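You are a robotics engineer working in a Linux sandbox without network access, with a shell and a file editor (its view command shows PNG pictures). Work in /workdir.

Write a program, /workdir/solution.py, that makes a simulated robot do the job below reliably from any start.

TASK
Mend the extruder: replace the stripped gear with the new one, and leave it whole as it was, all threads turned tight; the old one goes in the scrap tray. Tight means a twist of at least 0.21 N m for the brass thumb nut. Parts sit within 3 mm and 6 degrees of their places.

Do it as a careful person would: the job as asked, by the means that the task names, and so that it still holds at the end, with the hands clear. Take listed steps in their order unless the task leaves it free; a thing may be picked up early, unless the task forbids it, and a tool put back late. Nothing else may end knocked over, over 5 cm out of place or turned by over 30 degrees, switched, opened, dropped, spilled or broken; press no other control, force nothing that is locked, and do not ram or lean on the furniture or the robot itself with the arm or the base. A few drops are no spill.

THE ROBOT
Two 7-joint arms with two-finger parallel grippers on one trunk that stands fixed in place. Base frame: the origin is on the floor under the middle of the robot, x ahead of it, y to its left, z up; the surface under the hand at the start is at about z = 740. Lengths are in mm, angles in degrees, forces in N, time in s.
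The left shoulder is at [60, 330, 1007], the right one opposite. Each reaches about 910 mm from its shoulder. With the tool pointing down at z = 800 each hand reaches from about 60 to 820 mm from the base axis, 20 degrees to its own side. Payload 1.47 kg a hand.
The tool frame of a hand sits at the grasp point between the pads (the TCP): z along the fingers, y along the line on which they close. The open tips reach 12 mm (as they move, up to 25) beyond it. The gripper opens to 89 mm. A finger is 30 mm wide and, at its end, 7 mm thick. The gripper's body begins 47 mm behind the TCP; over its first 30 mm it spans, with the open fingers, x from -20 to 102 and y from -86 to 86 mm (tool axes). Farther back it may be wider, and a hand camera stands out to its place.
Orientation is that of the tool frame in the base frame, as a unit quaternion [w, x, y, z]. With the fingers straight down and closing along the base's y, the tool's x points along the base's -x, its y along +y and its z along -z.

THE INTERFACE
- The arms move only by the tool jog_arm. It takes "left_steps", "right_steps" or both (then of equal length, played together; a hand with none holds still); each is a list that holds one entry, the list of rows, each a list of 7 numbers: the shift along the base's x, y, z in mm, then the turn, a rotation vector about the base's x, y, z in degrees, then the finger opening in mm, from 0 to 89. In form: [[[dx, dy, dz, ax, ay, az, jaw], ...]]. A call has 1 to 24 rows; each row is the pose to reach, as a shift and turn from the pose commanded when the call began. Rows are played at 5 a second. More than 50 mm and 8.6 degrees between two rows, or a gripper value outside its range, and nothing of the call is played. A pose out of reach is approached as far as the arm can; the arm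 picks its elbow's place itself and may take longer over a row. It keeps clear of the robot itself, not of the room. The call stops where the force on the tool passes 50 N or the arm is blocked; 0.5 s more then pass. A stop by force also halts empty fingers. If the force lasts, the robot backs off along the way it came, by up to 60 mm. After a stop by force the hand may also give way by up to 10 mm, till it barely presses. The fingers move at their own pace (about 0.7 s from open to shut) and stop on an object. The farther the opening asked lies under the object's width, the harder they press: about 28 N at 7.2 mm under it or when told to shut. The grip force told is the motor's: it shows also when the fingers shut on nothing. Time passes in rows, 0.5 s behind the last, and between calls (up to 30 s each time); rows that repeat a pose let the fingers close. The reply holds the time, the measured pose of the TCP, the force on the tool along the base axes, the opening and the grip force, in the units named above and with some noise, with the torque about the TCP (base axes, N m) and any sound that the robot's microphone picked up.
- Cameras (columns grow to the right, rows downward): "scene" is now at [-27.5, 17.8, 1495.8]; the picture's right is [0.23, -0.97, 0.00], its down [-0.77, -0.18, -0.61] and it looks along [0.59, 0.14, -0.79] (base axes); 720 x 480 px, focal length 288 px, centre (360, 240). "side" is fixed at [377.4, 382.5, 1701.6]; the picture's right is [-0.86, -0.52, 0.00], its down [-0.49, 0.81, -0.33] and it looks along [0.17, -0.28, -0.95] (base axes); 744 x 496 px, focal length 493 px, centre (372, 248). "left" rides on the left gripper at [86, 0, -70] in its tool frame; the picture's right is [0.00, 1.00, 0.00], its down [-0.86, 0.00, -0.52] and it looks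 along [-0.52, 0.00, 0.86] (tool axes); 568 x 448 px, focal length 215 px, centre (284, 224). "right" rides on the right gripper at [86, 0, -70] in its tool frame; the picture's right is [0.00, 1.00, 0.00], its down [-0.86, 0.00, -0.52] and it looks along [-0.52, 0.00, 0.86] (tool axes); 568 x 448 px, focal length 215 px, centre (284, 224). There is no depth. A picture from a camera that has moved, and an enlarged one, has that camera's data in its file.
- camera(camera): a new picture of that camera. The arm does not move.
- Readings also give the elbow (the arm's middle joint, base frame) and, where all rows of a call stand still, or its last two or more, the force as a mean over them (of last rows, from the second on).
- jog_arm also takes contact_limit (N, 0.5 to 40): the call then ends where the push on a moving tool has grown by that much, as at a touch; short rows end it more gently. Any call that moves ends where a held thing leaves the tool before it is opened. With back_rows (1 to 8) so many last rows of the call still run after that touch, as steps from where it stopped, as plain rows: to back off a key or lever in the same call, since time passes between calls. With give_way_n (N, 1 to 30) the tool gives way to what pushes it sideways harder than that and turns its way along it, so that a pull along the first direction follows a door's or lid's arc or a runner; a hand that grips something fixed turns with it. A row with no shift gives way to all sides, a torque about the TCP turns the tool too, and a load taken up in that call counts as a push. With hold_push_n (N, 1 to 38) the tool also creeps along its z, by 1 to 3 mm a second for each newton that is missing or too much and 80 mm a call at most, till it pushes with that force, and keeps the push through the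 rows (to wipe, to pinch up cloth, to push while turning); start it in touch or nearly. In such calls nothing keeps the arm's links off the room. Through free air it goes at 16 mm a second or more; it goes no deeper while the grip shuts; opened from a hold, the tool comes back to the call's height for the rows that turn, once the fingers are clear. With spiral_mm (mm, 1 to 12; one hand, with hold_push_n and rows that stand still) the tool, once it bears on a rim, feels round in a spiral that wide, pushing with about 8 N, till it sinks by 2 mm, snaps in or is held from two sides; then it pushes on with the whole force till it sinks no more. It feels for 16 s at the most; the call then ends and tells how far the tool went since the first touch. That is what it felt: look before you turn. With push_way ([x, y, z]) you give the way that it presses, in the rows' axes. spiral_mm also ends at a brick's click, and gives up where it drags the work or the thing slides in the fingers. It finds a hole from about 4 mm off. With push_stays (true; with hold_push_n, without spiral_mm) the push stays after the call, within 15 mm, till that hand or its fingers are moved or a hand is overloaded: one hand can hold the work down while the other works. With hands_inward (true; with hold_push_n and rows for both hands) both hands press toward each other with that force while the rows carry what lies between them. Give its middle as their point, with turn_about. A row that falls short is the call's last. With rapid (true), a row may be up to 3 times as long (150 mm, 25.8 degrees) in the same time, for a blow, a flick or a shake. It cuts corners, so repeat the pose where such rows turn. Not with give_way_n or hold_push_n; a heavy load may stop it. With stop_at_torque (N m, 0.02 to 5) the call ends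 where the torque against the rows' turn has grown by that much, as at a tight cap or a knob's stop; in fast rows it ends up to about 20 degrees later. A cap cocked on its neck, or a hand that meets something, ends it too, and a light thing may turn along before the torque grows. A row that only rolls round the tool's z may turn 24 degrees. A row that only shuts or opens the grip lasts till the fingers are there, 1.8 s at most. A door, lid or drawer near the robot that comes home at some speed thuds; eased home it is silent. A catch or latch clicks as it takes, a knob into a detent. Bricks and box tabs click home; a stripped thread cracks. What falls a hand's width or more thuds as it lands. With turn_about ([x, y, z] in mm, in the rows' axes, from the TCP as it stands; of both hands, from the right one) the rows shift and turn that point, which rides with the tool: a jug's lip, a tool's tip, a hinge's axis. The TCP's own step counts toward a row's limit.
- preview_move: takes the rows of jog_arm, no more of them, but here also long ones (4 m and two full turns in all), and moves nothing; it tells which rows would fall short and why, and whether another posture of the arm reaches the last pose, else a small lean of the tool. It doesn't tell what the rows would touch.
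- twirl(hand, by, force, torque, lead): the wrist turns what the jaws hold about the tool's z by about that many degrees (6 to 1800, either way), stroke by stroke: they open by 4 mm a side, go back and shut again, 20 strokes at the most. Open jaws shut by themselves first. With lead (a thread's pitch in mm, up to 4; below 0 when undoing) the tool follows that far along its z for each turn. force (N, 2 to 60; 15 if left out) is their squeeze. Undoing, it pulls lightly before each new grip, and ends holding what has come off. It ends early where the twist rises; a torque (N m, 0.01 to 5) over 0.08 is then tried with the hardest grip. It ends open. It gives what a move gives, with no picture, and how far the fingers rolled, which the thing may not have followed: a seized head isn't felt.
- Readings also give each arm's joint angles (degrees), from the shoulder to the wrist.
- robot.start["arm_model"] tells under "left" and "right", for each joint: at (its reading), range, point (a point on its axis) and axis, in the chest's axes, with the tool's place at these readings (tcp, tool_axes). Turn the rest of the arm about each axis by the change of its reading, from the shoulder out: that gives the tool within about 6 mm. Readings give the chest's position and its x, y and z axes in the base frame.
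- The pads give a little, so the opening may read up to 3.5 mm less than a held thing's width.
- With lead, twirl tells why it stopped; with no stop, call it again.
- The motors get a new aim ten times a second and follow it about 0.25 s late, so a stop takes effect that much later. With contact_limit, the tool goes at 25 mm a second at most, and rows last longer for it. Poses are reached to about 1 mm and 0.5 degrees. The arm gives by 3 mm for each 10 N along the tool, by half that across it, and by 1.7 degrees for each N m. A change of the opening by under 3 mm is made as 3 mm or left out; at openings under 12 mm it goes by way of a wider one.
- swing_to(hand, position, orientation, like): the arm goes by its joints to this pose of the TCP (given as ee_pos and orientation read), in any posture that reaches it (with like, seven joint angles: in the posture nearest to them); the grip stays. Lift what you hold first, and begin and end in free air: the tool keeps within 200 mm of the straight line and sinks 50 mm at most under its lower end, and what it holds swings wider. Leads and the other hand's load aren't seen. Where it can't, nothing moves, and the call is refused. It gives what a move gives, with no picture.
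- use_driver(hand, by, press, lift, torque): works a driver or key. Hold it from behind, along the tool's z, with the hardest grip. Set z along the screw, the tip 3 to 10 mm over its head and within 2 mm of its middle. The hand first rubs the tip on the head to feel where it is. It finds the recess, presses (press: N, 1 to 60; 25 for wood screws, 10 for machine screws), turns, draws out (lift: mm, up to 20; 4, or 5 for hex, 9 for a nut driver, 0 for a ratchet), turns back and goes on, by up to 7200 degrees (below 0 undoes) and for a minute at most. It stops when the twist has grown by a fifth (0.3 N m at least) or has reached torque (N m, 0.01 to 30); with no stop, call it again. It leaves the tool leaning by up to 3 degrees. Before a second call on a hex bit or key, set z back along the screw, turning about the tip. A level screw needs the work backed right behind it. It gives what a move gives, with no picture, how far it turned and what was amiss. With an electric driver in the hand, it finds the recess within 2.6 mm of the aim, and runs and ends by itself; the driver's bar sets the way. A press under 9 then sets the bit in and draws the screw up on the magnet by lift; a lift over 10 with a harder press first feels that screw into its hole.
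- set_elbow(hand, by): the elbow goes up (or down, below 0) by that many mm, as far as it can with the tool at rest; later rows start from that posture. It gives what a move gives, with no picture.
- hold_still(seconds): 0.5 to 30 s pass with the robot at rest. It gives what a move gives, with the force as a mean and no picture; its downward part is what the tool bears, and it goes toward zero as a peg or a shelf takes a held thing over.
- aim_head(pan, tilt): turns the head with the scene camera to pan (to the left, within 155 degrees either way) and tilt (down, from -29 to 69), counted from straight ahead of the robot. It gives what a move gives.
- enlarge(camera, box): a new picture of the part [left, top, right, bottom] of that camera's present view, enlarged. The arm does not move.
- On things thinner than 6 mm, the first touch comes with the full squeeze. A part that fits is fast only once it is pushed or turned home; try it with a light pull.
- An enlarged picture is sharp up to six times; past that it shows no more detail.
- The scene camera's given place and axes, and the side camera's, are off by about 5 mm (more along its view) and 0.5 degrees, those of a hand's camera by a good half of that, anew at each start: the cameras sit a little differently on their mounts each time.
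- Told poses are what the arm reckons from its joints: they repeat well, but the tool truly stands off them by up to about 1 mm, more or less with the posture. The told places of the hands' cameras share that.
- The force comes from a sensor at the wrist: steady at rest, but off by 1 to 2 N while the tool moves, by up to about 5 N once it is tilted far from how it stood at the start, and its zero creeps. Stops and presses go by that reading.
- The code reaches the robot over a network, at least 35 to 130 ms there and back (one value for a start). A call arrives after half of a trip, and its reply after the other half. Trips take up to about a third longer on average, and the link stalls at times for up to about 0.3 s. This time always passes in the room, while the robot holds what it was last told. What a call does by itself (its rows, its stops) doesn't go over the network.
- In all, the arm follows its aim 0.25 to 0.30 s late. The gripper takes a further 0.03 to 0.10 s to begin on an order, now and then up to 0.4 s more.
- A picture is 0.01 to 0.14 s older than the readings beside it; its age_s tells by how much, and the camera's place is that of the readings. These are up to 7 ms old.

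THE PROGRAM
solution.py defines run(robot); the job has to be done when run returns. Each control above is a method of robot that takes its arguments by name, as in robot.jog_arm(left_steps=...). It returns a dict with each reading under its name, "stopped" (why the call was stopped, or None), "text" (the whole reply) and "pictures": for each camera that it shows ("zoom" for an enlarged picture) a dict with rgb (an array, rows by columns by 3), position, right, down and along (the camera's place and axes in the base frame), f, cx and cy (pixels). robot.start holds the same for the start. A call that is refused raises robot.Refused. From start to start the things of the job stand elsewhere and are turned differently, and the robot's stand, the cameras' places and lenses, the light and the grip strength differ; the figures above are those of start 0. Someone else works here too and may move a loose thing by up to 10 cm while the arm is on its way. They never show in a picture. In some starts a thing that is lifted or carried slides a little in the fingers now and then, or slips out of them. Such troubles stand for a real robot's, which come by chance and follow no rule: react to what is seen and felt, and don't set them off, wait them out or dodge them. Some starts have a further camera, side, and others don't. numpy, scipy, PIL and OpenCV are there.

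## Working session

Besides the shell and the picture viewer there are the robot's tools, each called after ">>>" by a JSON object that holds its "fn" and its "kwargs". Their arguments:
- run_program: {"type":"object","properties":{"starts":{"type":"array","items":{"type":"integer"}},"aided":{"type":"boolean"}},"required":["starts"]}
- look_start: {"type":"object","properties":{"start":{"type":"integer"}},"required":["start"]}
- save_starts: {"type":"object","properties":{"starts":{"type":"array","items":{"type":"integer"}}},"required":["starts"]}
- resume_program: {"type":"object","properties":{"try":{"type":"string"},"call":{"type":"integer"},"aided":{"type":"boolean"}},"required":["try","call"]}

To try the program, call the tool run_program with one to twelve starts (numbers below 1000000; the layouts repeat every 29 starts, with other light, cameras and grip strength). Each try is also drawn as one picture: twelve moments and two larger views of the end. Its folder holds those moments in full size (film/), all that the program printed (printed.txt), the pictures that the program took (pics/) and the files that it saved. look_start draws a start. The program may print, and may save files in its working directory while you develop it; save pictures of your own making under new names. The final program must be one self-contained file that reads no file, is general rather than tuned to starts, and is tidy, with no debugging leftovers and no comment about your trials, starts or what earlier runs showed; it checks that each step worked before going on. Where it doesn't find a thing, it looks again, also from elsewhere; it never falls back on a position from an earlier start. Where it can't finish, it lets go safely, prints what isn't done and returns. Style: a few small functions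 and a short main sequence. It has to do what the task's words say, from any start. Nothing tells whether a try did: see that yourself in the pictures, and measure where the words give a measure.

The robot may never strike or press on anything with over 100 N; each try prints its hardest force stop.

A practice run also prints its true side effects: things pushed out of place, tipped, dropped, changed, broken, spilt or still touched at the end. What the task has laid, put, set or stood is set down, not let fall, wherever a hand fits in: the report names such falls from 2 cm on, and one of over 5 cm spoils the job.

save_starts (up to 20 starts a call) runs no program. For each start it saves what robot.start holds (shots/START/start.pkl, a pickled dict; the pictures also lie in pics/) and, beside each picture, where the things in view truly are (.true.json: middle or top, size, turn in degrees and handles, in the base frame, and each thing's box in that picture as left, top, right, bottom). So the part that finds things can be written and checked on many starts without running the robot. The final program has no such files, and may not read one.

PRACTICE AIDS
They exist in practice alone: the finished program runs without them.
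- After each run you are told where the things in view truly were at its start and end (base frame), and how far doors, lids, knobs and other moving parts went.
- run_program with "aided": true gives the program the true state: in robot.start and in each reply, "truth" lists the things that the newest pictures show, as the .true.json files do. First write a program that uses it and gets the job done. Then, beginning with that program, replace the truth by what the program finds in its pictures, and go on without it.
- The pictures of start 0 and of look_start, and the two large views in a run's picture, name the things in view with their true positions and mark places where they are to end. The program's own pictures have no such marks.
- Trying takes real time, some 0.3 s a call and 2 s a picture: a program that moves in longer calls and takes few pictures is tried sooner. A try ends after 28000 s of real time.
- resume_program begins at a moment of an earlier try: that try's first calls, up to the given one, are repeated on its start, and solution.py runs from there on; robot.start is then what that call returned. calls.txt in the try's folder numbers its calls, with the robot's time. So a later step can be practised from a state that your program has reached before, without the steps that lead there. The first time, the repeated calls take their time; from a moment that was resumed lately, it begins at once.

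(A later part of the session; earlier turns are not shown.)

```bash
cd /workdir && cat dev/p5*.py; cat dev/hooks.py; cat build.sh dev/resume.sh dev/tr.sh dev/lg.sh; cat dev/dv.py
```

```text
# ---------------------------------------------------------------- handling parts

def approach(bench, part, way):
    """Bring the open fingers round a part, looking at it again on the way."""
    arm = bench.use(way[0])
    arm.jaw = part.width + 12
    hand = bench.best_grip(part, part.pose, way)[1]
    if hand is None:
        raise Trouble(f"the {arm.name} hand cannot get at the {part.name}")
    travel(bench, part, bench.over(hand, part))
    if not tumbled(part.pose):
        see(bench, part)
        hand = bench.best_grip(part, part.pose, way)[1]
        if hand is None or not arm.move(bench.over(hand, part), raised(hand, part.height + 6 - part.tips),
                                        step=6, contact_limit=8):
            raise Trouble(f"the way to the {part.name} is not free")
        grip = np.linalg.inv(part.pose) @ hand
        see(bench, part)
        hand = part.pose @ grip
    arm.move(raised(hand, 10), step=5, contact_limit=6) and arm.move(hand, step=2, contact_limit=5)
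    if np.linalg.norm(arm.pose[:3, 3] - hand[:3, 3]) > 3:
        raise Trouble(f"the fingers met something beside the {part.name}")
    if part.seat is None:
        part.seat = part.pose


def hold(bench, part):
    """Note that the shut fingers hold the part."""
    if not bench.arm.holds(part):
        raise Trouble(f"the fingers did not get the {part.name}")
    bench.held, bench.grasp = part, np.linalg.inv(bench.arm.pose) @ part.pose


def pick(bench, part, way):
    approach(bench, part, way)
    bench.arm.grip(part.width - 9)
    hold(bench, part)


def carry(bench, hand, height):
    """Draw the held part gently up its pin, if it is on one, and take it to that height over a pose of the hand."""
    arm, part = bench.arm, bench.held
    pose = arm.pose @ bench.grasp
    rest = part.seat[2, 3] + part.pin - 4 - pose[2, 3]
    if bench.on_pin(part, pose) and rest > 0 and not arm.move(raised(arm.aim, rest), step=4, contact_limit=20):
        raise Trouble(f"the {part.name} did not come up")
    travel(bench, part, raised(hand, height))


def hand_for(bench, goal):
    """The hand's pose that puts the held part at a goal."""
    arm, part = bench.arm, bench.held
    hands = [pose @ np.linalg.inv(bench.grasp) for pose in part.alike(goal)]
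    hand = bench.best(arm, part, goal, hands, arm.roll(arm.aim))[1]
    if hand is None:
        raise Trouble(f"the {arm.name} hand cannot get the {part.name} to its place")
    return hand


def let_go(bench, part):
    """Open the fingers and draw the hand up."""
    arm = bench.arm
    if bench.held:
        part.pose, bench.held = arm.pose @ bench.grasp, None
    arm.grip(min(89.0, max(arm.jaw, arm.gap + 12)))
    arm.go(bench.over(arm.aim, part))


def set_down(bench, hand):
    """Take the held part to where this pose of the hand stands it on something, and leave it there."""
    arm, part = bench.arm, bench.held
    level = (hand @ bench.grasp)[2, 3]
    carry(bench, hand, 28)
    arm.lower(23, 5, 4) and arm.lower(11, 1, 3)
    if not arm.holds(part) or abs(arm.pose[2, 3] - hand[2, 3]) > 5:
        raise Trouble(f"the {part.name} did not come to stand where it should")
    let_go(bench, part)
    if tumbled(part.pose):
        find(bench, part)
    else:
        part.pose = frame((*part.pose[:2, 3], level), yaw_of(part.pose))
        see(bench, part)


def park(bench, *ways):
    """Set the held part down on the mat, where it can be gripped again in these ways."""
    set_down(bench, bench.free_spot(*ways) @ np.linalg.inv(bench.grasp))


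def tip(bench):
    """Tip the held part over where it is, by up to a quarter turn towards standing upright."""
    arm, part = bench.arm, bench.held
    hand = part.tipped(part.pose, arm.aim)
    arm.go(raised(arm.aim, 16), raised(hand, 22))
    arm.lower(45, 1.2, 3)
    let_go(bench, part)
    find(bench, part)


def fetch(bench, part, way):
    """Get a part into the hand in this way; first turn it upright, or move it to a better place, if need be."""
    for _ in range(8):
        first = bench.best_way(part, part.pose, (way[0], TIPPING) if tumbled(part.pose) else way)
        pick(bench, part, first)
        if first[1] == TIPPING:
            tip(bench)
        elif tumbled(part.pose):
            park(bench, (first[0], TIPPING))
        elif first != way:
            park(bench, way)
        else:
            return
    raise Trouble(f"the {part.name} cannot be got into the hand as it has to be")


def check_grasp(bench):
    """See how the held part sits in the fingers now."""
    arm, part = bench.arm, bench.held
    guess = arm.pose @ bench.grasp
    pose = part.locate(arm.look(raised(guess, part.height), part.radius + 10), guess, 8, LOOSE)
    if pose is None or not arm.holds(part):
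        raise Trouble(f"the {part.name} has slipped")
    bench.grasp = np.linalg.inv(arm.pose) @ pose


def slide_on(bench, part, depth):
    """Lower the held part over its pin till it is no more than depth above its seat."""
    arm = bench.arm
    carry(bench, hand_for(bench, part.seat), part.pin + 10)
    check_grasp(bench)
    hand = hand_for(bench, part.seat)
    stops = [raised(hand, part.pin + 8), raised(hand, depth - 4)]
    for _ in range(4):
        arm.move(*stops, step=2, contact_limit=8)
        height = arm.pose[2, 3] - hand[2, 3]
        if not arm.holds(part):
            break
        if height < depth:
            return
        if height > part.pin - 3:
            arm.jog([arm.aim] * 3, hold_push_n=6, spiral_mm=3)
        else:
            arm.jog([arm.aim @ frame(yaw=yaw) for yaw in (2, 4, 2, 0, -2, -4, -2, 0)], hold_push_n=4)
        stops = [raised(arm.aim, hand[2, 3] + depth - 4 - arm.aim[2, 3])]
    raise Trouble(f"the {part.name} does not go on")


def check_seated(bench, part):
    part.pose = frame(part.seat[:3, 3], yaw_of(part.pose))
    see(bench, part)
    if apart(part.pose, part.seat) > 1.8:
        raise Trouble(f"the {part.name} is not in its seat")


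def follow(bench, nut):
    """Centre the open fingers anew on a nut that has moved along its stud."""
    see(bench, nut, UPRIGHT)
    bench.arm.go(frame((*nut.seat[:2, 3], nut.pose[2, 3] + 25 + nut.tips), yaw_of(bench.arm.aim)))


# ---------------------------------------------------------------- the steps of the job

def unscrew(bench, nut):
    if not bench.on_pin(nut, nut.pose):
        return take_off(bench, nut)
    arm = nut.arm
    approach(bench, nut, (arm, 0))
    for _ in range(8):
        arm.twirl(by=-1800, force=30, lead=-1.0)
        if arm.holds(nut):
            arm.jaw, nut.pose = nut.neck - 9, arm.pose @ frame((0, 0, -26 - nut.tips))
            hold(bench, nut)
            return park(bench, (arm, 0))
        follow(bench, nut)
    raise Trouble(f"the {nut.name} does not come off")


def take_off(bench, part):
    if bench.on_extruder(part.pose):
        way = bench.best_way(part, part.pose, (part.arm, 0))
        pick(bench, part, way)
        park(bench, (way[0], TIPPING if tumbled(part.pose) else 0))


def scrap(bench, gear):
    tray = bench.tray
    find(bench, tray)
    inside = raised(tray.pose, 4)
    fetch(bench, gear, bench.best_way(gear, inside, (gear.arm, 0)))
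    set_down(bench, hand_for(bench, inside))
    see(bench, tray)
    if apart(gear.pose, tray.pose) > 18:
        raise Trouble(f"the {gear.name} is not in the {tray.name}")


def put_on(bench, part):
    if part is bench.new:
        part.seat, part.arm = bench.old.seat, bench.old.arm
    fetch(bench, part, (part.arm, 0))
    slide_on(bench, part, 2)
    let_go(bench, part)
    check_seated(bench, part)


def screw_on(bench, nut):
    arm = nut.arm
    if bench.on_pin(nut, nut.pose):
        unscrew(bench, nut)
    fetch(bench, nut, (arm, 0))
    slide_on(bench, nut, 8.8)
    arm.jog([arm.aim] * 3, hold_push_n=5)
    nut.pose, bench.held = arm.pose @ bench.grasp, None
    for _ in range(8):
        reply = arm.twirl(by=1800, force=20, lead=1.0, torque=0.3)
        if "rose to the torque" in (reply["stopped"] or ""):
            let_go(bench, nut)
            return check_seated(bench, nut)
        follow(bench, nut)
    raise Trouble(f"the {nut.name} does not get tight")


def empty_hand(bench, part):
    """Set down whatever is still in the fingers, open them and take them clear."""
    arm = bench.arm
    if bench.held and arm.gap > arm.jaw + 3:
        with suppress(Trouble):
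            carry(bench, bench.free_spot() @ np.linalg.inv(bench.grasp), 35)
    if bench.held and arm.gap > arm.jaw + 3:
        arm.lower(180, 2, 4)
    let_go(bench, part)


def attempt(bench, step, part):
    """Do a step; when it goes wrong, look where the part is now and begin the step again."""
    for tries_left in range(5, -1, -1):
        try:
            if tries_left < 5:
                recover(bench, part)
            return step(bench, part)
        except Trouble:
            if not tries_left:
                raise


def recover(bench, part):
    empty_hand(bench, part)
    bench.arm.rest()
    find(bench, part)


def run(robot):
    bench = Bench(robot)
    steps = [*((unscrew, nut) for nut in bench.nuts),
             *((take_off, part) for part in (bench.bridge, bench.bushing, bench.drive)),
             (scrap, bench.old),
             *((put_on, part) for part in (bench.new, bench.drive, bench.bushing, bench.bridge)),
             *((screw_on, nut) for nut in bench.nuts)]
    try:
        survey(bench)
        while steps:
            attempt(bench, *steps[0])
            del steps[0]
        print("The extruder is mended.")
    except (Trouble, robot.Refused) as trouble:
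        print(f"Stopped, as {trouble}. Not done:",
              "; ".join(f"{step.__name__.replace('_', ' ')} the {part.name}" for step, part in steps))
        if bench.room is not None:
            with suppress(Trouble, robot.Refused):
                empty_hand(bench, steps[0][1])
    bench.arm.rest()


# ======== dev hooks
import sys, traceback, pickle, base64, zlib
np.set_printoptions(precision=1, suppress=True, linewidth=250)
LOG = open('log.txt', 'w'); STATE = {'n': 0, 'truth': [], 't': 0, 'done': 0}; SAVED = None; EXPERIMENT = None
def log(*a): print(f"[{STATE['n']:3d} {STATE['t']:6.1f}]", *a, file=LOG, flush=True)
def p6(p): return f"{p[:3,3]} yaw {yaw_of(p):.1f} tilt {tilt_of(p):.1f}"
def truths(key): return [t for t in STATE['truth'] if 'centre' in t and (key.split()[-1] if 'nut' in key or 'tray' in key else key) in t['name']]
class Spy:
    def __init__(s, r): s.r = r; s.start = r.start; s.Refused = r.Refused
    def __getattr__(s, name):
        def call(**k):
            try: rep = getattr(s.r, name)(**k)
            except s.r.Refused as e: log('REFUSED', name, e); raise
            STATE['n'] += 1; STATE['t'] = rep.get('clock', STATE['t'])
            if 'truth' in rep and name in ('camera', 'enlarge'): STATE['truth'] = rep['truth']
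            h = k.get('hand') or next((x for x in ('left', 'right') if x + '_steps' in k), None)
            if h:
                o = {a: b for a, b in k.items() if not a.endswith('steps') and a not in ('hand', 'position', 'orientation', 'like')}
                extra = [t for t in rep['text'].split('\n') if t and not t.startswith(('left_', 'right_', 'chest', 'head', 'clock', 'left joints', 'right joints'))]
                log('  ', name, h, o, np.array(rep[h + '_ee_pos']), 'F', np.array(rep[h + '_ft_force']), 'T', rep[h + '_torque'], 'gap', rep[h + '_finger_gap'], rep[h + '_finger_force'], 'q', [round(x) for x in rep[h + '_joint angles']], [e.replace("the force on the tool changed by as much as was asked; the commanded pose now lies on the row's line, as far along as the tool got",'CONTACT')[:260] for e in extra])
            return rep
        return call
def pack(bench):
    A = lambda a: None if a is None else bench.arms.index(a)
    return dict(n=STATE['n'], done=STATE['done'], arm=A(bench.arm), held=None if bench.held is None else bench.parts.index(bench.held), grasp=bench.grasp, site=bench.site, room=bench.room.astype(np.float16), paper=bench.paper.astype(np.float16),
        parts=[(p.pose, p.seat, A(p.arm)) for p in bench.parts], arms=[(a.camera.mount, a.camera_place, a.jaw, {k: v for k, v in a.camera.__dict__.items() if k != 'rgb'}) for a in bench.arms])
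def unpack(robot, d):
    robot.start = dict(robot.start); robot.start.update({k: v for k, v in robot.hold_still(seconds=0.5).items() if k != 'pictures'})
    fake = dict(rgb=np.zeros((448, 568, 3)), f=215, cx=284, cy=224, right=[1,0,0], down=[0,1,0], along=[0,0,1], position=[0,0,0]); robot.start['pictures'] = {'left': fake, 'right': fake}
    bench = _Bench(robot); A = lambda i: None if i is None else bench.arms[i]
    bench.arm, bench.held, bench.grasp, bench.site, bench.room, bench.paper = A(d['arm']), None if d['held'] is None else bench.parts[d['held']], d['grasp'], d['site'], d['room'].astype(float), d['paper'].astype(float)
    for p, (pose, seat, a) in zip(bench.parts, d['parts']): p.pose, p.seat, p.arm = pose, seat, A(a)
    for a, (m, cp, jaw, cam) in zip(bench.arms, d['arms']): a.camera.__dict__.update(cam); a.camera.mount, a.camera_place, a.jaw = m, cp, jaw
    STATE['n'] = d['n'] + 1
    return bench
def _wrap(name):
    f = globals()[name]
    def g(bench, *a, **k):
        if name == 'attempt' and SAVED and STATE['done'] < SAVED['done']: STATE['done'] += 1; return
        if name == 'attempt' and SAVED and SAVED.pop('trouble', 0):
            try: recover(bench, a[1])
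            except Trouble: pass
        log(name, *[x.name for x in a if hasattr(x, 'name')], *[f'{x[0].name}/{x[1]}' for x in a if isinstance(x, tuple) and isinstance(x[0], Arm)])
        if name in ('attempt', 'recover'): pickle.dump(dict(pack(bench), trouble=name == 'recover'), open(f"state_{STATE['n']}.pkl", 'wb'))
        try: r = f(bench, *a, **k)
        except Trouble as e:
            if not getattr(e, 'told', 0): log('TROUBLE', name, e); print(STATE['n'], name, e); e.told = STATE['bad'] = 1
            raise
        finally:
            if name == 'find':
                T = [(t['centre'], t['tilt']) for t in truths(a[0].name)]; log('  TRUE', T)
                if STATE.get('bad') and a[0].pose is not None and a[0] is not bench.tray: print('  found', a[0].middle(a[0].pose)[:3, 3].round(), round(tilt_of(a[0].pose)), 'true', T)
        if name == 'attempt': STATE['done'] += 1
        if name == 'spots': log('  spots', [p[:3, 3].round().tolist() for p in r])
        if name == 'calibrate': log('  mount', np.round(step_between(np.eye(4), a[0].camera.mount), 2).tolist(), 'site', p6(bench.site))
        if name == 'check_grasp': log('  grasp', bench.held.name, np.round(step_between(np.eye(4), frame(yaw=-yaw_of(bench.grasp)) @ frame(-bench.grasp[:3,3]) @ bench.grasp), 1)[3:5], p6(bench.grasp))
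        if name == 'map_table': log('  paper', len(bench.paper))
        return r
    globals()[name] = g
for _n in 'spots tip attempt calibrate map_table find approach check_grasp park set_down fetch slide_on unscrew take_off scrap put_on screw_on recover tighten turn_up'.split():
    if _n in globals(): _wrap(_n)
_locate = Part.locate
_rec = Part.recognise
def _recog(self, views, middle):
    pose = _rec(self, views, middle)
    log('  recognise', self.name, len(views), 'at', middle[:3, 3], None if pose is None else (p6(pose), 'mid', self.middle(pose)[:3, 3], np.round(self.scores(views, pose)[2:], 2).tolist()))
    return pose
Part.recognise = _recog
def _loc(self, view, guess, reach, slack):
    pose = _locate(self, view, guess, reach, slack)
    sc = match(view, self.outline, pose)[0] if pose is not None else match(view, self.outline, guess, reach, min(15, self.period / 2))[0]
    T = truths(self.name)
    ref = guess if pose is None else pose
    t = min(T, key=lambda t: np.linalg.norm(np.array(t['centre']) - ref[:3, 3])) if T else None
    log('  see', self.name, f'{sc:.2f}', 'NONE at ' + p6(guess) if pose is None else p6(pose) + f' moved {(pose - guess)[:3,3]}', f"| true {t['centre'][:2]} {t['foot_top_z'][0]} yaw {t['yaw']} tilt {t['tilt']}" if t else '')
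    return pose
Part.locate = _loc
_run, _Bench = run, Bench
def run(robot):
    global Bench, survey
    try:
        if SAVED: Bench, survey = (lambda robot: unpack(robot, SAVED)), (lambda bench: None)
        if EXPERIMENT: EXPERIMENT(Bench(Spy(robot)))
        else: _run(Spy(robot))
        print('steps done', STATE['done'])
    except Exception as e:
        log(traceback.format_exc()); print('ENDED', repr(e) if isinstance(e, Trouble) else traceback.format_exc()[-400:])
#!/bin/sh
cd /workdir; cat dev/p[1-6]_*.py > dev/final.py
if [ "$1" = final ]; then cp dev/final.py solution.py; else cat dev/final.py dev/hooks.py $1 > solution.py; fi
python -m py_compile solution.py && wc -l dev/final.py
#!/bin/sh
# usage: resume.sh run call [experiment.py] -> solution.py that goes on from the saved state
cd /workdir; python - "$1" "$2" > /tmp/saved.py <<'EOP'
import sys,base64,zlib
b=base64.b64encode(zlib.compress(open(f'/workdir/runs/{sys.argv[1]}/state_{sys.argv[2]}.pkl','rb').read(),9)).decode()
print(f"SAVED = pickle.loads(zlib.decompress(base64.b64decode('{b}')))")
EOP
[ -n "$3" ] && cat $3 >> /tmp/saved.py
./build.sh /tmp/saved.py
#!/bin/sh
# usage: tr.sh run first last -> log lines of these calls
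awk -v a=$2 -v b=$3 '{n=substr($0,2,index($0,".")); split(n,f," "); if ($0 ~ /^\[/ && f[1]+0>=a && f[1]+0<=b) print}' /workdir/runs/$1/log.txt | sed "s/ \+/ /g; s/stopped in row/row/; s/'contact_limit'/cl/; s/ q \[[^]]*\]//; s/ T \[[^]]*\]//; s/jog_arm //; s/{} //; s/ \[\]$//; s/; the commanded pose is now the measured one//" | cut -c1-${4:-200}
#!/bin/sh
# usage: lg.sh run from-pattern
f=$(ls -d /workdir/runs/$1)/log.txt
sed -n "/${2:-.}/,\$p" $f | grep -v "jog_arm [a-z]* {} .*\[\]$" | sed 's/ \+/ /g; s/stopped in row/row/; s/contact_limit/cl/' | cut -c1-${3:-220}
import sys,json,pickle,time,glob; sys.path.insert(0,'/workdir/dev')
from p1_vision import *
np.set_printoptions(precision=2,suppress=True,linewidth=200)
def loadpic(f):
    d=json.load(open(f[:-4]+'.json')); d['rgb']=cv2.imread(f)[:,:,::-1].copy(); return d
def mk(d):
    v=View.__new__(View); v.__dict__=dict(d); v.rgb=v.rgb.astype(np.float32); return v
def draw(v,*items,scale=1):
    im=cv2.resize(np.clip(v.rgb,0,255).astype(np.uint8)[:,:,::-1],None,fx=scale,fy=scale)
    for o,p in items:
        for u in (v.project(apply(p,o[:,:3]))+.5)*scale-.5: cv2.circle(im,(int(round(u[0])),int(round(u[1]))),1 if scale>1 else 0,(255,0,255),-1)
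    return im
def sheet(name,ims,cols):
    h=max(i.shape[0] for i in ims);w=max(i.shape[1] for i in ims)
    ims=[np.pad(i,((0,h-i.shape[0]),(0,w-i.shape[1]),(0,0))) for i in ims]; ims+=[ims[0]*0]*(-len(ims)%cols)
    cv2.imwrite('/workdir/mine/'+name,np.vstack([np.hstack(ims[i:i+cols]) for i in range(0,len(ims),cols)]))
import re,os
class Run:
    def __init__(s,name):
        s.d=f'/workdir/runs/{name}'; calls=[l.split() for l in open(s.d+'/calls.txt')]
        n=[int(c[0]) for c in calls if c[-1]=='enlarge']; z=sorted(glob.glob(s.d+'/pics/*_zoom.png'),key=lambda f:int(os.path.basename(f).split('_')[0])); s.f=dict(zip(n[-len(z):],z))
        s.log=open(s.d+'/log.txt').read(); m=re.findall(r'mount (\[.*?\])',s.log); s.m={h:nudge(np.array(json.loads(x))) for h,x in zip(('left','right'),m)}
    def view(s,n,h='left'): return View(loadpic(s.f[n]),s.m.get(h,np.eye(4)))
```

```bash
cd /workdir && ./build.sh && ls runs | tail -5 && df -h /workdir | tail -1
```

```text
992 dev/final.py
021_start4
021_start7
021_start8
021_start9
022_start5
/dev/vda        252G  2.9G   79G   4% /
```

>>> {"fn": "run_program", "kwargs": {"starts": [0,11], "aided": true}}

```text
start 0: the program ran to its end; ended at 687 s after 193 calls; force stops 0; side effects: none; picture: runs/023_start0/film.png
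truly, at the start (base frame, mm): new gear middle [526.0, 336.0, 753.0], turned -160.0 degrees; large drive gear middle [533.0, 60.0, 828.0], turned -90.0 degrees; gear bridge middle [533.0, 90.0, 844.0], turned -90.0 degrees; brass thumb nut middle [533.0, 163.0, 855.0], turned -90.0 degrees; brass thumb nut middle [533.0, 17.0, 855.0], turned -90.0 degrees; stripped gear middle [533.0, 96.0, 818.0], turned -90.0 degrees; scrap tray top [588.0, -135.0, 744.0], turned -90.0 degrees; scrap tray middle [588.0, -135.0, 751.0], turned -90.0 degrees
truly, at the end (base frame, mm): new gear middle [455.0, 355.0, 753.0], turned -161.0 degrees; idler bushing middle [673.0, 95.0, 744.0], turned -90.0 degrees; large drive gear middle [419.0, -56.0, 751.0], turned -90.0 degrees; gear bridge middle [418.0, 94.0, 744.0], turned -90.0 degrees; brass thumb nut middle [538.0, 244.0, 747.0], turned -111.0 degrees; brass thumb nut middle [493.0, -85.0, 747.0], turned -152.0 degrees; stripped gear middle [589.0, -134.0, 757.0], turned -150.0 degrees; scrap tray top [588.0, -135.0, 744.0], turned -90.0 degrees; extruder leaflet middle [852.0, 117.0, 873.0], turned -96.0 degrees
183 approach the new gear is not where it was
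  found [527. 336. 754.] 0 true [([455.0, 355.0, 753.0], 0)]
ENDED radius + 20):
                ~~~~~~~~~^^^^^^^^^^^^^^^^^^^^^^^^^^^^^^^^^^^^^^^^^^^^^^^^^
  File "solution.py", line 640, in view_from
    hand = bench.arm.within_reach(hand)
  File "solution.py", line 446, in within_reach
    return frame(inward * 3) @ next(pose for pose in poses if self.reaches(pose))
                               ~~~~^^^^^^^^^^^^^^^^^^^^^^^^^^^^^^^^^^^^^^^^^^^^^^
StopIteration

start 11: the program ran to its end; ended at 1095 s after 370 calls; force stops 0; side effects: none; picture: runs/023_start11/film.png
truly, at the start (base frame, mm): new gear middle [806.0, -3.0, 753.0], turned 102.0 degrees; large drive gear middle [683.0, 59.0, 828.0], turned -90.0 degrees; gear bridge middle [683.0, 90.0, 844.0], turned -90.0 degrees; brass thumb nut middle [683.0, 163.0, 855.0], turned -90.0 degrees; brass thumb nut middle [683.0, 17.0, 855.0], turned -90.0 degrees; stripped gear middle [683.0, 96.0, 818.0], turned -90.0 degrees; scrap tray top [738.0, -135.0, 744.0], turned -90.0 degrees
truly, at the end (base frame, mm): new gear middle [683.0, 96.0, 818.0], turned 90.0 degrees; large drive gear middle [683.0, 60.0, 828.0], turned -90.0 degrees; gear bridge middle [607.0, 90.0, 744.0], turned -97.0 degrees; brass thumb nut middle [688.0, 260.0, 747.0], turned -178.0 degrees; brass thumb nut middle [614.0, -71.0, 747.0], turned 168.0 degrees; stripped gear middle [738.0, -135.0, 757.0], turned -150.0 degrees; scrap tray top [738.0, -135.0, 744.0], turned -90.0 degrees
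244 approach the bushing is not where it was
  found [614. 251. 744.] 0 true [([614.0, 251.0, 744.0], 0)]
296 slide_on the left arm was stopped on its way
  found [604.  65. 745.] 0 true [([607.0, 90.0, 744.0], 0)]
310 fetch no hand can get at the place for the bridge
  found [604.  65. 744.] 0 true [([607.0, 90.0, 744.0], 0)]
324 fetch no hand can get at the place for the bridge
  found [604.  66. 744.] 0 true [([607.0, 90.0, 744.0], 0)]
338 fetch no hand can get at the place for the bridge
  found [604.  65. 745.] 0 true [([607.0, 90.0, 744.0], 0)]
352 fetch no hand can get at the place for the bridge
  found [604.  66. 745.] 0 true [([607.0, 90.0, 744.0], 0)]
366 fetch no hand can get at the place for the bridge
Stopped, as no hand can get at the place for the bridge. Not done: g the bridge; g the first thumb nut; g the second thumb nut
steps done 9
```

```bash
cd /workdir && grep -v "jog_arm" runs/023_start0/log.txt | sed 's/ \+/ /g' | cut -c1-220 | sed -n '20,200p'
```

```text
[ 30 53.3] see second thumb nut 0.86 [529.4 16.1 844.7] yaw 2.0 tilt 0.0 moved [-4.2 -0.4 -4. ] | true [533.0, 17.0] 848.0 yaw -90.0 tilt 0
[ 32 55.6] see first thumb nut 0.05 NONE at [533.3 163. 848.7] yaw 0.1 tilt 0.0 | true [533.0, 163.0] 848.0 yaw -90.0 tilt 0
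[ 33 55.6] see second thumb nut 0.90 [529.5 13.4 846.7] yaw 1.8 tilt 0.0 moved [-4.1 -3.1 -2. ] | true [533.0, 17.0] 848.0 yaw -90.0 tilt 0
[ 35 59.3] see first thumb nut 0.95 [531.9 165.2 846.5] yaw 1.8 tilt 0.0 moved [-1.5 2.2 -2.2] | true [533.0, 163.0] 848.0 yaw -90.0 tilt 0
[ 36 59.3] see second thumb nut 0.94 [531.7 20.1 845.7] yaw 1.9 tilt 0.0 moved [-1.9 3.6 -3.1] | true [533.0, 17.0] 848.0 yaw -90.0 tilt 0
[ 38 62.1] see first thumb nut 0.86 [536.2 165. 845.9] yaw 2.0 tilt 0.0 moved [ 2.8 2.1 -2.8] | true [533.0, 163.0] 848.0 yaw -90.0 tilt 0
[ 39 62.1] see second thumb nut 0.94 [536.2 19.5 845.8] yaw 1.9 tilt 0.0 moved [ 2.6 2.9 -3. ] | true [533.0, 17.0] 848.0 yaw -90.0 tilt 0
[ 39 62.1] mount [3.06, 0.31, -4.58, 0.11, 0.26, -0.02] site [533.2 89.6 740.6] yaw 0.1 tilt 0.0
[ 39 62.1] map_table
[ 41 68.1] swing_to right {} [ 329.9 -480.3 1060.5] F [-0.2 0.2 0.2] T [-0.03, -0.03, 0.0] gap 88.8 0.0 q [-110, 79, 137, 125, -50, 119, -60] []
[ 42 68.1] paper 861
[ 42 68.1] find new gear
[ 44 69.9] swing_to right {} [ 329.7 -480.1 1060.5] F [ 0.5 0.2 -0.3] T [-0.03, 0.07, -0.01] gap 88.8 0.1 q [-110, 79, 137, 125, -50, 119, -60] []
[ 44 69.9] spots new gear
[ 50 79.5] spots [[527.0, 336.0, 754.0], [113.0, 324.0, 754.0], [536.0, 108.0, 838.0]]
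[ 54 86.0] recognise new gear 2 at [527.2 335.6 753.6] ('[526.6 336.6 741.3] yaw -9.8 tilt 0.2', 'mid', array([526.5, 336.6, 754.3]), [0.7900000214576721, 0.800000011920929])
[ 54 86.0] TRUE [([526.0, 336.0, 753.0], 0)]
[ 54 86.0] find scrap tray
[ 54 86.0] spots scrap tray
[ 60 104.4] spots [[584.0, -129.0, 752.0]]
[ 62 109.3] swing_to left {} [ 330.1 480. 1059.9] F [ 0.2 0.2 -0.1] T [-0.03, 0.03, 0.02] gap 88.8 0.0 q [-110, 80, 137, 125, -50, 119, -60] []
[ 66 116.3] recognise scrap tray 2 at [ 584.2 -129.4 751.6] ('[ 588.5 -135.4 739.7] yaw -89.9 tilt 0.1', 'mid', array([ 588.5, -135.4, 750.7]), [0.8299999833106995, 0.8799999952316284])
[ 66 116.3] TRUE [([588.0, -135.0, 751.0], 0)]
[ 66 116.3] attempt first thumb nut
[ 66 116.3] unscrew first thumb nut
[ 66 116.3] approach first thumb nut left/0
[ 68 122.0] swing_to right {} [ 330.1 -479.9 1059.7] F [ 0.2 0.2 -0.2] T [-0.03, 0.03, 0.0] gap 88.8 0.1 q [-111, 79, 137, 125, -50, 118, -60] []
[ 70 126.2] see first thumb nut 0.91 [533.2 163. 848.6] yaw 2.1 tilt 0.0 moved [0.1 0.2 0. ] | true [533.0, 163.0] 848.0 yaw -90.0 tilt 0
[ 72 127.5] see first thumb nut 0.92 [533.1 162.7 848.6] yaw 2.0 tilt 0.0 moved [-0.1 -0.2 0. ] | true [533.0, 163.0] 848.0 yaw -90.0 tilt 0
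[ 75 199.0] twirl left {'by': -1800, 'force': 30, 'lead': -1.0} [532.9 162.9 880.1] F [ 0.1 0. -0.2] T [0.01, 0.01, 0.01] gap 42.1 0.1 q [2, 12, 18, 118, -4, 51, 145] ['fingers rolled: -930.0', 'strokes: 6']
[ 76 199.0] see first thumb nut 0.90 [532.6 163.4 851.8] yaw 1.5 tilt 0.0 moved [-0.5 0.7 3.2] | true [533.0, 163.0] 851.0 yaw 120.0 tilt 0
[ 78 274.9] twirl left {'by': -1800, 'force': 30, 'lead': -1.0} [533.3 162.7 884.5] F [ 0.2 -0.1 -0.1] T [0.01, 0.03, 0.0] gap 42.1 0.0 q [19, 11, 0, 117, 1, 51, 151] ['fingers rolled: -910.0', 'strokes: 6']
[ 79 274.9] see first thumb nut 0.91 [532.5 163.3 854.1] yaw -3.9 tilt 0.0 moved [-0.1 -0.1 2.4] | true [533.0, 163.0] 853.0 yaw -51.0 tilt 0
[ 81 307.1] twirl left {'by': -1800, 'force': 30, 'lead': -1.0} [532. 163.3 889.7] F [ 0.1 0. -0.5] T [0.01, 0.01, -0.01] gap 28.1 27.7 q [21, 11, -2, 117, 0, 52, 151] ['fingers rolled: -360.0', 'strokes: 3', 'stopped: i
[ 81 307.1] park left/0
[ 81 307.1] set_down
[ 87 317.6] see first thumb nut 0.94 [537.9 244.3 740.6] yaw -108.7 tilt 0.0 moved [-0.2 -0.7 0. ] | true [538.0, 244.0] 740.0 yaw -111.0 tilt 0
[ 87 317.6] attempt second thumb nut
[ 87 317.6] unscrew second thumb nut
[ 87 317.6] approach second thumb nut left/0
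[ 90 323.9] see second thumb nut 0.92 [533.1 16.8 848.6] yaw 2.0 tilt 0.0 moved [-0.2 0.4 0. ] | true [533.0, 17.0] 848.0 yaw -90.0 tilt 0
[ 92 325.2] see second thumb nut 0.92 [532.9 16.8 848.6] yaw 2.0 tilt 0.0 moved [-0.1 0. 0. ] | true [533.0, 17.0] 848.0 yaw -90.0 tilt 0
[ 95 395.0] twirl left {'by': -1800, 'force': 30, 'lead': -1.0} [533.1 16.6 880.5] F [ 0.3 -0.4 -0.2] T [0.06, 0.02, 0.0] gap 42.1 0.0 q [43, 24, -12, 100, 6, 56, 161] ['fingers rolled: -940.0', 'strokes: 6']
[ 96 395.0] see second thumb nut 0.93 [532.3 17.3 851.9] yaw -4.3 tilt 0.0 moved [-0.7 0.5 3.3] | true [533.0, 17.0] 851.0 yaw 129.0 tilt 0
[ 98 471.5] twirl left {'by': -1800, 'force': 30, 'lead': -1.0} [533. 16.4 883.7] F [ 0.4 -0.5 0. ] T [0.07, 0.06, 0.0] gap 42.1 0.0 q [43, 24, -11, 100, 6, 57, 161] ['fingers rolled: -900.0', 'strokes: 6']
[ 99 471.5] see second thumb nut 0.93 [532.3 17.3 854.5] yaw -4.3 tilt 0.0 moved [ 0.1 -0. 2.6] | true [533.0, 17.0] 853.0 yaw -51.0 tilt 0
[101 528.3] twirl left {'by': -1800, 'force': 30, 'lead': -1.0} [532.7 16.6 890. ] F [ 0.5 -0.5 -0.4] T [0.07, 0.08, 0.01] gap 27.3 28.2 q [43, 23, -11, 100, 5, 57, 162] ['fingers rolled: -600.0', 'strokes: 6', 'stopped:
[101 528.3] park left/0
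[101 528.3] set_down
[108 545.3] see second thumb nut 0.93 [493.2 -85.2 740.6] yaw 14.8 tilt 0.0 moved [-0.7 0.3 0. ] | true [493.0, -85.0] 740.0 yaw -152.0 tilt 0
[108 545.3] attempt bridge
[108 545.3] take_off bridge
[108 545.3] approach bridge left/0
[110 549.0] see bridge 0.79 [532.9 89.8 840.6] yaw 0.1 tilt 0.0 moved [-0.3 0.3 0. ] | true [533.0, 90.0] 840.0 yaw -90.0 tilt 0
[112 550.8] see bridge 0.74 [533.1 90.1 840.6] yaw 0.0 tilt 0.0 moved [0.2 0.2 0. ] | true [533.0, 90.0] 840.0 yaw -90.0 tilt 0
[115 555.2] park left/0
[115 555.2] set_down
[122 566.1] see bridge 0.99 [418.5 94.2 740.6] yaw 0.0 tilt 0.0 moved [-0.4 -0.2 0. ] | true [418.0, 94.0] 740.0 yaw -90.0 tilt 0
[122 566.1] attempt bushing
[122 566.1] take_off bushing
[122 566.1] approach bushing left/0
[124 568.7] see bushing 0.62 [533. 95.7 831.6] yaw -7.4 tilt 0.0 moved [-0.2 0.4 0. ] | true [533.0, 96.0] 831.0 yaw -90.0 tilt 0
[126 570.8] see bushing 0.58 [533.1 95.7 831.6] yaw -11.7 tilt 0.0 moved [ 0.2 -0. 0. ] | true [533.0, 96.0] 831.0 yaw -90.0 tilt 0
[129 575.0] park left/0
[129 575.0] set_down
[136 586.0] see bushing 0.95 [673.1 94.6 740.6] yaw -9.5 tilt 0.0 moved [-0.7 -0.2 0. ] | true [673.0, 95.0] 740.0 yaw -90.0 tilt 0
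[136 586.0] attempt drive gear
[136 586.0] take_off drive gear
[136 586.0] approach drive gear left/0
[138 588.5] see drive gear 0.82 [533. 59.5 817.6] yaw -7.4 tilt 0.0 moved [-0.3 0.6 0. ] | true [533.0, 60.0] 817.0 yaw -90.0 tilt 0
[140 591.0] see drive gear 0.63 [532.9 59.1 817.6] yaw -7.4 tilt 0.0 moved [-0. -0.4 0. ] | true [533.0, 60.0] 817.0 yaw -90.0 tilt 0
[143 595.8] park left/0
[143 595.8] set_down
[150 608.1] see drive gear 0.94 [418.5 -55.9 740.6] yaw -7.1 tilt 0.0 moved [-0. 0.3 0. ] | true [419.0, -56.0] 740.0 yaw -90.0 tilt 0
[150 608.1] attempt stripped gear
[150 608.1] scrap stripped gear
[150 608.1] find scrap tray
[152 615.9] swing_to left {} [ 329.5 480.3 1059.7] F [ 0.3 -0.4 -0.2] T [0.06, 0.05, 0.01] gap 88.3 0.1 q [-111, 79, 137, 126, -50, 118, -60] []
[152 615.9] spots scrap tray
[158 625.5] spots [[579.0, -135.0, 752.0]]
[162 632.3] recognise scrap tray 2 at [ 579.5 -135.4 751.6] ('[ 588.1 -134.7 740.3] yaw -89.9 tilt 0.3', 'mid', array([ 588.2, -134.8, 751.3]), [0.8399999737739563, 0.8700000047683716])
[162 632.3] TRUE [([588.0, -135.0, 751.0], 0)]
[162 632.3] fetch stripped gear right/0
[162 632.3] approach stripped gear right/0
[164 636.2] see stripped gear 0.64 [533.2 95.5 805.6] yaw 0.1 tilt 0.0 moved [0.1 0.2 0. ] | true [533.0, 96.0] 805.0 yaw -90.0 tilt 0
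[166 639.2] see stripped gear 0.55 [533.3 95.1 805.6] yaw 0.1 tilt 0.0 moved [ 0.1 -0.4 0. ] | true [533.0, 96.0] 805.0 yaw -90.0 tilt 0
[169 644.2] set_down
[176 657.5] see stripped gear 0.76 [ 588.7 -134.1 744.3] yaw -59.7 tilt 0.0 moved [0.3 0.5 0. ] | true [589.0, -134.0] 744.0 yaw -150.0 tilt 0
[177 657.5] see scrap tray 0.88 [ 587.7 -135.4 740.3] yaw -90.0 tilt 0.0 moved [-0.4 -0.7 0. ] | true [588.0, -135.0] 740.0 yaw -90.0 tilt 0
[177 657.5] attempt new gear
[177 657.5] put_on new gear
[177 657.5] fetch new gear left/0
[177 657.5] approach new gear left/0
[179 662.0] swing_to right {} [ 330.2 -480.5 1059.9] F [ 0.2 0.3 -0.6] T [-0.04, 0.01, -0.02] gap 38.9 0.1 q [-111, 79, 137, 125, -50, 118, -60] []
[181 665.6] see new gear 0.93 [526.7 336.3 741.3] yaw -9.6 tilt 0.0 moved [ 0.1 -0.3 0. ] | true [526.0, 336.0] 740.0 yaw -160.0 tilt 0
[183 671.1] see new gear 0.03 NONE at [526.7 336.3 741.3] yaw -9.6 tilt 0.0 | true [455.0, 355.0] 740.0 yaw -161.0 tilt 0
[183 671.1] TROUBLE approach the new gear is not where it was
[183 671.1] recover new gear
[187 677.1] swing_to left {} [ 330.4 480.1 1059.9] F [ 0.3 -0.4 -0.3] T [0.07, 0.04, 0.0] gap 50.8 0.0 q [-111, 79, 137, 126, -50, 118, -60] []
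[187 677.1] find new gear
[187 677.1] spots new gear
[193 686.6] spots [[107.0, 324.0, 754.0], [455.0, 354.0, 754.0], [419.0, 159.0, 754.0]]
[193 686.6] TRUE [([455.0, 355.0, 753.0], 0)]
[193 686.6] Traceback (most recent call last):
 File "solution.py", line 1078, in run
 else: _run(Spy(robot))
 ~~~~^^^^^^^^^^^^
 File "solution.py", line 983, in run
 attempt(bench, *steps[0])
 ~~~~~~~^^^^^^^^^^^^^^^^^^
 File "solution.py", line 1039, in g
 try: r = f(bench, *a, **k)
 ~^^^^^^^^^^^^^^^^
 File "solution.py", line 960, in attempt
 recover(bench, part)
 ~~~~~~~^^^^^^^^^^^^^
 File "solution.py", line 1039, in g
 try: r = f(bench, *a, **k)
 ~^^^^^^^^^^^^^^^^
 File "solution.py", line 970, in recover
 find(bench, part)
 ~~~~^^^^^^^^^^^^^
 File "solution.py", line 1039, in g
 try: r = f(bench, *a, **k)
 ~^^^^^^^^^^^^^^^^
 File "solution.py", line 692, in find
 pose = examine(bench, part, spot)
 File "solution.py", line 675, in examine
 for view in view_from(bench, part, hand, spot, 1.5 * part.radius + 20):
 ~~~~~~~~~^^^^^^^^^^^^^^^^^^^^^^^^^^^^^^^^^^^^^^^^^^^^^^^^^
 File "solution.py", line 640, in view_from
 hand = bench.arm.within_reach(hand)
 File "solution.py", line 446, in within_reach
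 return frame(inward * 3) @ next(pose for pose in poses if self.reaches(pose))
 ~~~~^^^^^^^^^^^^^^^^^^^^^^^^^^^^^^^^^^^^^^^^^^^^^^
StopIteration
```

```bash
cd /workdir && dev/tr.sh 023_start11 225 312 240
```

```text
[225 807.0] left [683.2 96.6 841.2] F [ 0.2 -0.2 0. ] gap 38.8 0.1
[226 808.3] left [683.2 97.2 906.3] F [ 0.6 -0.1 -0.2] gap 38.8 0.1
[227 808.3] see new gear 0.76 [682.8 96.1 805.3] yaw -0.1 tilt 0.0 moved [ 0.1 -0. 0. ] | true [683.0, 96.0] 805.0 yaw 90.0 tilt 0
[227 808.3] attempt drive gear
[227 808.3] put_on drive gear
[227 808.3] fetch drive gear left/0
[227 808.3] approach drive gear left/0
[228 811.9] left [538. -55.8 905.9] F [ 0.3 -0.2 -0.2] gap 34.1 0.0
[229 811.9] see drive gear 0.93 [537.7 -56.2 740.3] yaw 7.1 tilt 0.0 moved [-0.1 -0.2 0. ] | true [538.0, -56.0] 740.0 yaw -90.0 tilt 0
[230 817.7] left {cl: 8} [537.1 -55.4 792.8] F [ 0.3 -0.1 -0.3] gap 34.1 0.0
[231 817.7] see drive gear 0.79 [537.6 -55.7 740.3] yaw 7.1 tilt 0.0 moved [-0.1 0.5 0. ] | true [538.0, -56.0] 740.0 yaw -90.0 tilt 0
[232 819.0] left {cl: 6} [537.2 -55.9 788. ] F [ 0.3 -0.4 0. ] gap 34.1 0.0
[233 820.8] left {cl: 5} [537.5 -56.2 778.5] F [ 0.3 -0.2 0. ] gap 34.1 0.0
[234 822.3] left [537.7 -55.7 779.2] F [ 0.4 -0.6 2. ] gap 21.7 22.2
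[234 822.3] slide_on drive gear
[235 825.5] left [682.7 59.5 894.7] F [ 0.4 -0.2 -0.8] gap 21.7 22.8
[235 825.5] check_grasp
[236 825.5] see drive gear 0.59 [683. 58.4 856.8] yaw 7.5 tilt 0.2 moved [ 0.6 -1.2 0.9] | true [683.0, 59.0] 856.0 yaw -90.0 tilt 0
[236 825.5] grasp drive gear [-0.5 -0.1] [ -1.3 -0.2 -37.9] yaw -89.9 tilt 0.5
[237 831.0] left {cl: 8} [682.6 60.3 856.1] F [-0.7 0.4 4.5] gap 21.7 22.1
[238 832.6] left [682.5 60.3 856. ] F [ 0.2 -0.4 -0.2] gap 34.1 0.0
[239 833.9] left [682.2 60.1 905.1] F [ 0.4 -0.2 -0.6] gap 34.1 0.0
[240 833.9] see drive gear 0.80 [682.4 59.6 817.3] yaw 7.3 tilt 0.0 moved [-0.1 0. 0. ] | true [683.0, 60.0] 817.0 yaw -90.0 tilt 0
[240 833.9] attempt bushing
[240 833.9] put_on bushing
[240 833.9] fetch bushing left/0
[240 833.9] approach bushing left/0
[241 837.4] left [687. 319. 893.6] F [ 0.6 -0.1 -0.3] gap 26.7 0.0
[242 837.4] see bushing 0.99 [687.7 318.7 740.3] yaw 18.0 tilt 0.0 moved [ 0.3 -0. 0. ] | true [688.0, 319.0] 740.0 yaw -91.0 tilt 0
[243 843.2] left {cl: 8} [688.1 318.8 778.5] F [ 0.4 -0.5 -0.3] gap 26.7 0.1
[244 843.2] see bushing 0.23 NONE at [687.7 318.7 740.3] yaw 18.0 tilt 0.0 
[244 843.2] TROUBLE approach the bushing is not where it was
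[244 843.2] recover bushing
[245 844.6] left [688.1 318.8 778.7] F [ 0.2 -0.4 0.1] gap 38.8 0.0
[246 846.0] left [688.2 318.8 894.8] F [ 0.6 -0.4 -0.5] gap 38.8 0.1
[247 849.1] left [ 330. 480.3 1059.6] F [ 0.4 -0.2 -0.1] gap 38.8 0.1
[248 850.2] swing_to left [ 330.2 479.4 1060.3] F [ 0.2 -0.4 -0.3] gap 38.8 0.0
[248 850.2] find bushing
[248 850.2] spots bushing
[249 854.2] left [ 656. 452.3 1039.9] F [0. 0.2 0.1] gap 88.7 0.1
[251 857.5] left [ 532.8 320.2 1040. ] F [ 0.7 -0.3 0.1] gap 88.7 0.1
[253 860.9] left [ 669. 222.4 1040.4] F [ 0.2 0.3 -0.1] gap 88.7 0.1
[254 860.9] spots [[685.0, 130.0, 804.0], [613.0, 250.0, 744.0], [718.0, 100.0, 744.0]]
[255 864.7] left [574.3 43.6 964. ] F [ 0.4 -0.3 -0.4] gap 88.7 0.0
[257 867.6] left [641. 18.9 964.5] F [ 0.7 -0.1 -0.4] gap 88.7 0.1
[258 867.6] recognise bushing 2 at [684.7 129.7 804.3] None
[259 873.3] left [535.6 135.8 964. ] F [ 0.3 -0.3 -0.3] gap 88.7 0.1
[260 873.3] recognise bushing 3 at [684.7 129.7 804.3] None
[261 877.7] left [598.6 286.9 964.2] F [ 0.2 -0.2 -0.4] gap 88.7 0.0
[262 877.7] recognise bushing 4 at [684.7 129.7 804.3] None
[263 884.7] left [663.7 82.2 964.9] F [ 0.3 -0.1 -0.3] gap 88.7 0.1
[264 884.7] recognise bushing 5 at [684.7 129.7 804.3] None
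[265 889.7] left [697.1 162.1 964.3] F [ 0.4 -0.1 -0.5] gap 88.7 0.1
[266 889.7] recognise bushing 6 at [684.7 129.7 804.3] None
[267 894.8] left [714.8 234. 964.1] F [ 0.4 -0.3 -0.4] gap 88.7 0.1
[268 894.8] recognise bushing 7 at [684.7 129.7 804.3] None
[269 900.2] left [665.8 266.3 964.3] F [ 0.6 -0.4 -0.3] gap 88.7 0.1
[270 900.2] recognise bushing 8 at [684.7 129.7 804.3] None
[271 908.6] left [539.3 182.7 917.5] F [ 0.5 -0.1 -0.2] gap 88.7 0.1
[272 911.0] left [504.2 160.4 904.5] F [ 0.5 -0.4 -0.2] gap 88.7 0.0
[274 913.9] left [596. 121.8 904.2] F [ 0.6 -0.1 -0.3] gap 88.7 0.1
[275 913.9] recognise bushing 2 at [612.7 249.7 744.3] ('[613.6 251.3 748.4] yaw 144.6 tilt 179.1', 'mid', array([613.6, 251.3, 744.4]), [0.8999999761581421, 0.9100000262260437])
[275 913.9] TRUE [([614.0, 251.0, 744.0], 0)]
[275 913.9] put_on bushing
[275 913.9] fetch bushing left/0
[275 913.9] approach bushing left/0
[276 918.7] left [613.7 251.7 894.8] F [ 0.6 -0.2 -0.3] gap 26.7 0.1
[277 918.7] see bushing 0.96 [613.5 251.1 740.4] yaw 176.8 tilt 0.0 moved [-0.1 -0.3 0. ] | true [614.0, 251.0] 740.0 yaw -87.0 tilt 0
[278 924.5] left {cl: 8} [613.8 250.9 779.2] F [ 0.5 -0.4 -0.1] gap 26.7 0.1
[279 924.5] see bushing 0.92 [613.6 251.2 740.4] yaw 175.7 tilt 0.0 moved [0.1 0.1 0. ] | true [614.0, 251.0] 740.0 yaw -87.0 tilt 0
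[280 925.7] left {cl: 6} [613.8 251. 777.1] F [ 0.4 -0.2 -0.3] gap 26.7 0.0
[281 927.7] left {cl: 5} [613.4 251.5 766.6] F [ 0.6 -0.2 -0.1] gap 26.7 0.0
[282 929.0] left [613.4 251.5 766.6] F [ 0.7 -0.2 -0.4] gap 14.9 24.0
[282 929.0] slide_on bushing
[283 932.2] left [682.3 96.9 882.8] F [ 0.7 -0.1 -0.3] gap 14.9 24.3
[283 932.2] check_grasp
[284 932.2] see bushing 0.89 [682.3 96.6 856.9] yaw -152.7 tilt 0.4 moved [-0.4 -0.1 0.3] | true [683.0, 97.0] 856.0 yaw -54.0 tilt 0
[284 932.2] grasp bushing [-0.2 0.1] [ -0.3 0.1 -25.9] yaw 121.9 tilt 0.3
[285 936.2] left {cl: 8} [683. 96.1 857.5] F [0. 0.3 3.1] gap 14.9 23.6
[286 937.5] left [683. 96.2 854.9] F [ 0.7 -0.2 -0.3] gap 26.7 0.1
[287 938.5] left [682.7 96. 894.7] F [ 0.6 -0.4 -0.4] gap 26.7 0.1
[288 938.5] see bushing 0.68 [682.8 95.9 831.3] yaw -158.7 tilt 0.0 moved [-0.1 -0.5 0. ] | true [683.0, 96.0] 831.0 yaw -55.0 tilt 0
[288 938.5] attempt bridge
[288 938.5] put_on bridge
[288 938.5] fetch bridge left/0
[288 938.5] approach bridge left/0
[289 941.1] left [568.4 94.2 894.4] F [ 0.6 -0.4 -0.4] gap 41.9 0.0
[290 941.1] see bridge 0.99 [568.2 93.8 740.3] yaw 0.0 tilt 0.0 moved [-0.1 -0.1 0. ] | true [569.0, 94.0] 740.0 yaw -90.0 tilt 0
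[291 947.0] left {cl: 8} [568.1 94.1 778.9] F [ 0.6 -0.3 -0.2] gap 41.9 0.1
[292 947.0] see bridge 0.98 [568.4 94. 740.4] yaw 0.1 tilt 0.0 moved [0.1 0.1 0. ] | true [569.0, 94.0] 740.0 yaw -90.0 tilt 0
[293 948.4] left {cl: 6} [568.1 94.3 777.1] F [ 0.5 -0.3 -0.2] gap 41.9 0.1
[294 950.4] left {cl: 5} [568.4 94.2 766.2] F [ 0.6 -0.1 -0.1] gap 41.9 0.0
[295 951.9] left [568.4 94.2 766.2] F [ 0.6 -0.3 -0.1] gap 30.1 23.6
[295 951.9] slide_on bridge
[296 954.0] left [680.5 90.2 895.3] F [ 0.8 -0.1 -0.2] gap 20.8 0.0 ['heard: thud', 'row 9 (left hand): the held thing left the tool']
[296 954.0] TROUBLE slide_on the left arm was stopped on its way
[296 954.0] recover bridge
[297 955.3] left [680.6 90. 894.8] F [ 0.4 -0.3 -0.4] gap 32.9 0.1
[298 956.3] left [680.6 90. 894.9] F [ 0.3 -0.3 -0.3] gap 32.9 0.2
[299 960.0] left [ 329.9 479.7 1060. ] F [ 0.6 -0.3 -0.5] gap 32.9 0.1
[300 960.9] swing_to left [ 329.6 480.1 1060.1] F [ 0.6 -0.2 -0.4] gap 32.9 0.0
[300 960.9] find bridge
[300 960.9] spots bridge
[301 965.2] left [ 662. 232.9 1039.7] F [0.2 0.4 0.1] gap 88.3 0.2
[303 968.5] left [ 525.8 97.3 1040.2] F [1. 0. 0.1] gap 88.3 0.0
[305 971.9] left [ 649.7 7.1 1040.2] F [0.2 0.2 0.2] gap 88.3 0.0
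[306 971.9] spots [[599.0, 30.0, 744.0], [605.0, 78.0, 744.0], [611.0, 126.0, 744.0]]
[307 976.0] left [491.5 -53. 904. ] F [ 0.5 -0.1 -0.2] gap 88.3 0.1
[309 978.9] left [583.1 -90.8 904.3] F [ 0.4 0. -0.2] gap 88.3 0.1
[310 978.9] recognise bridge 2 at [599.3 30. 744.3] ('[604.1 65.5 740.6] yaw 172.8 tilt 1.2', 'mid', array([604. , 65.5, 744.6]), [0.6700000166893005, 0.6899999976158142])
[310 978.9] TRUE [([607.0, 90.0, 744.0], 0)]
[310 978.9] put_on bridge
[310 978.9] fetch bridge left/0
[310 978.9] TROUBLE fetch no hand can get at the place for the bridge
[310 978.9] recover bridge
[311 981.9] left [582.9 -90.9 904.3] F [ 0.4 -0.1 0. ] gap 88.3 0.1
[312 983.0] left [582.9 -90.9 904.3] F [ 0.5 0. -0.2] gap 88.3 0.1
```

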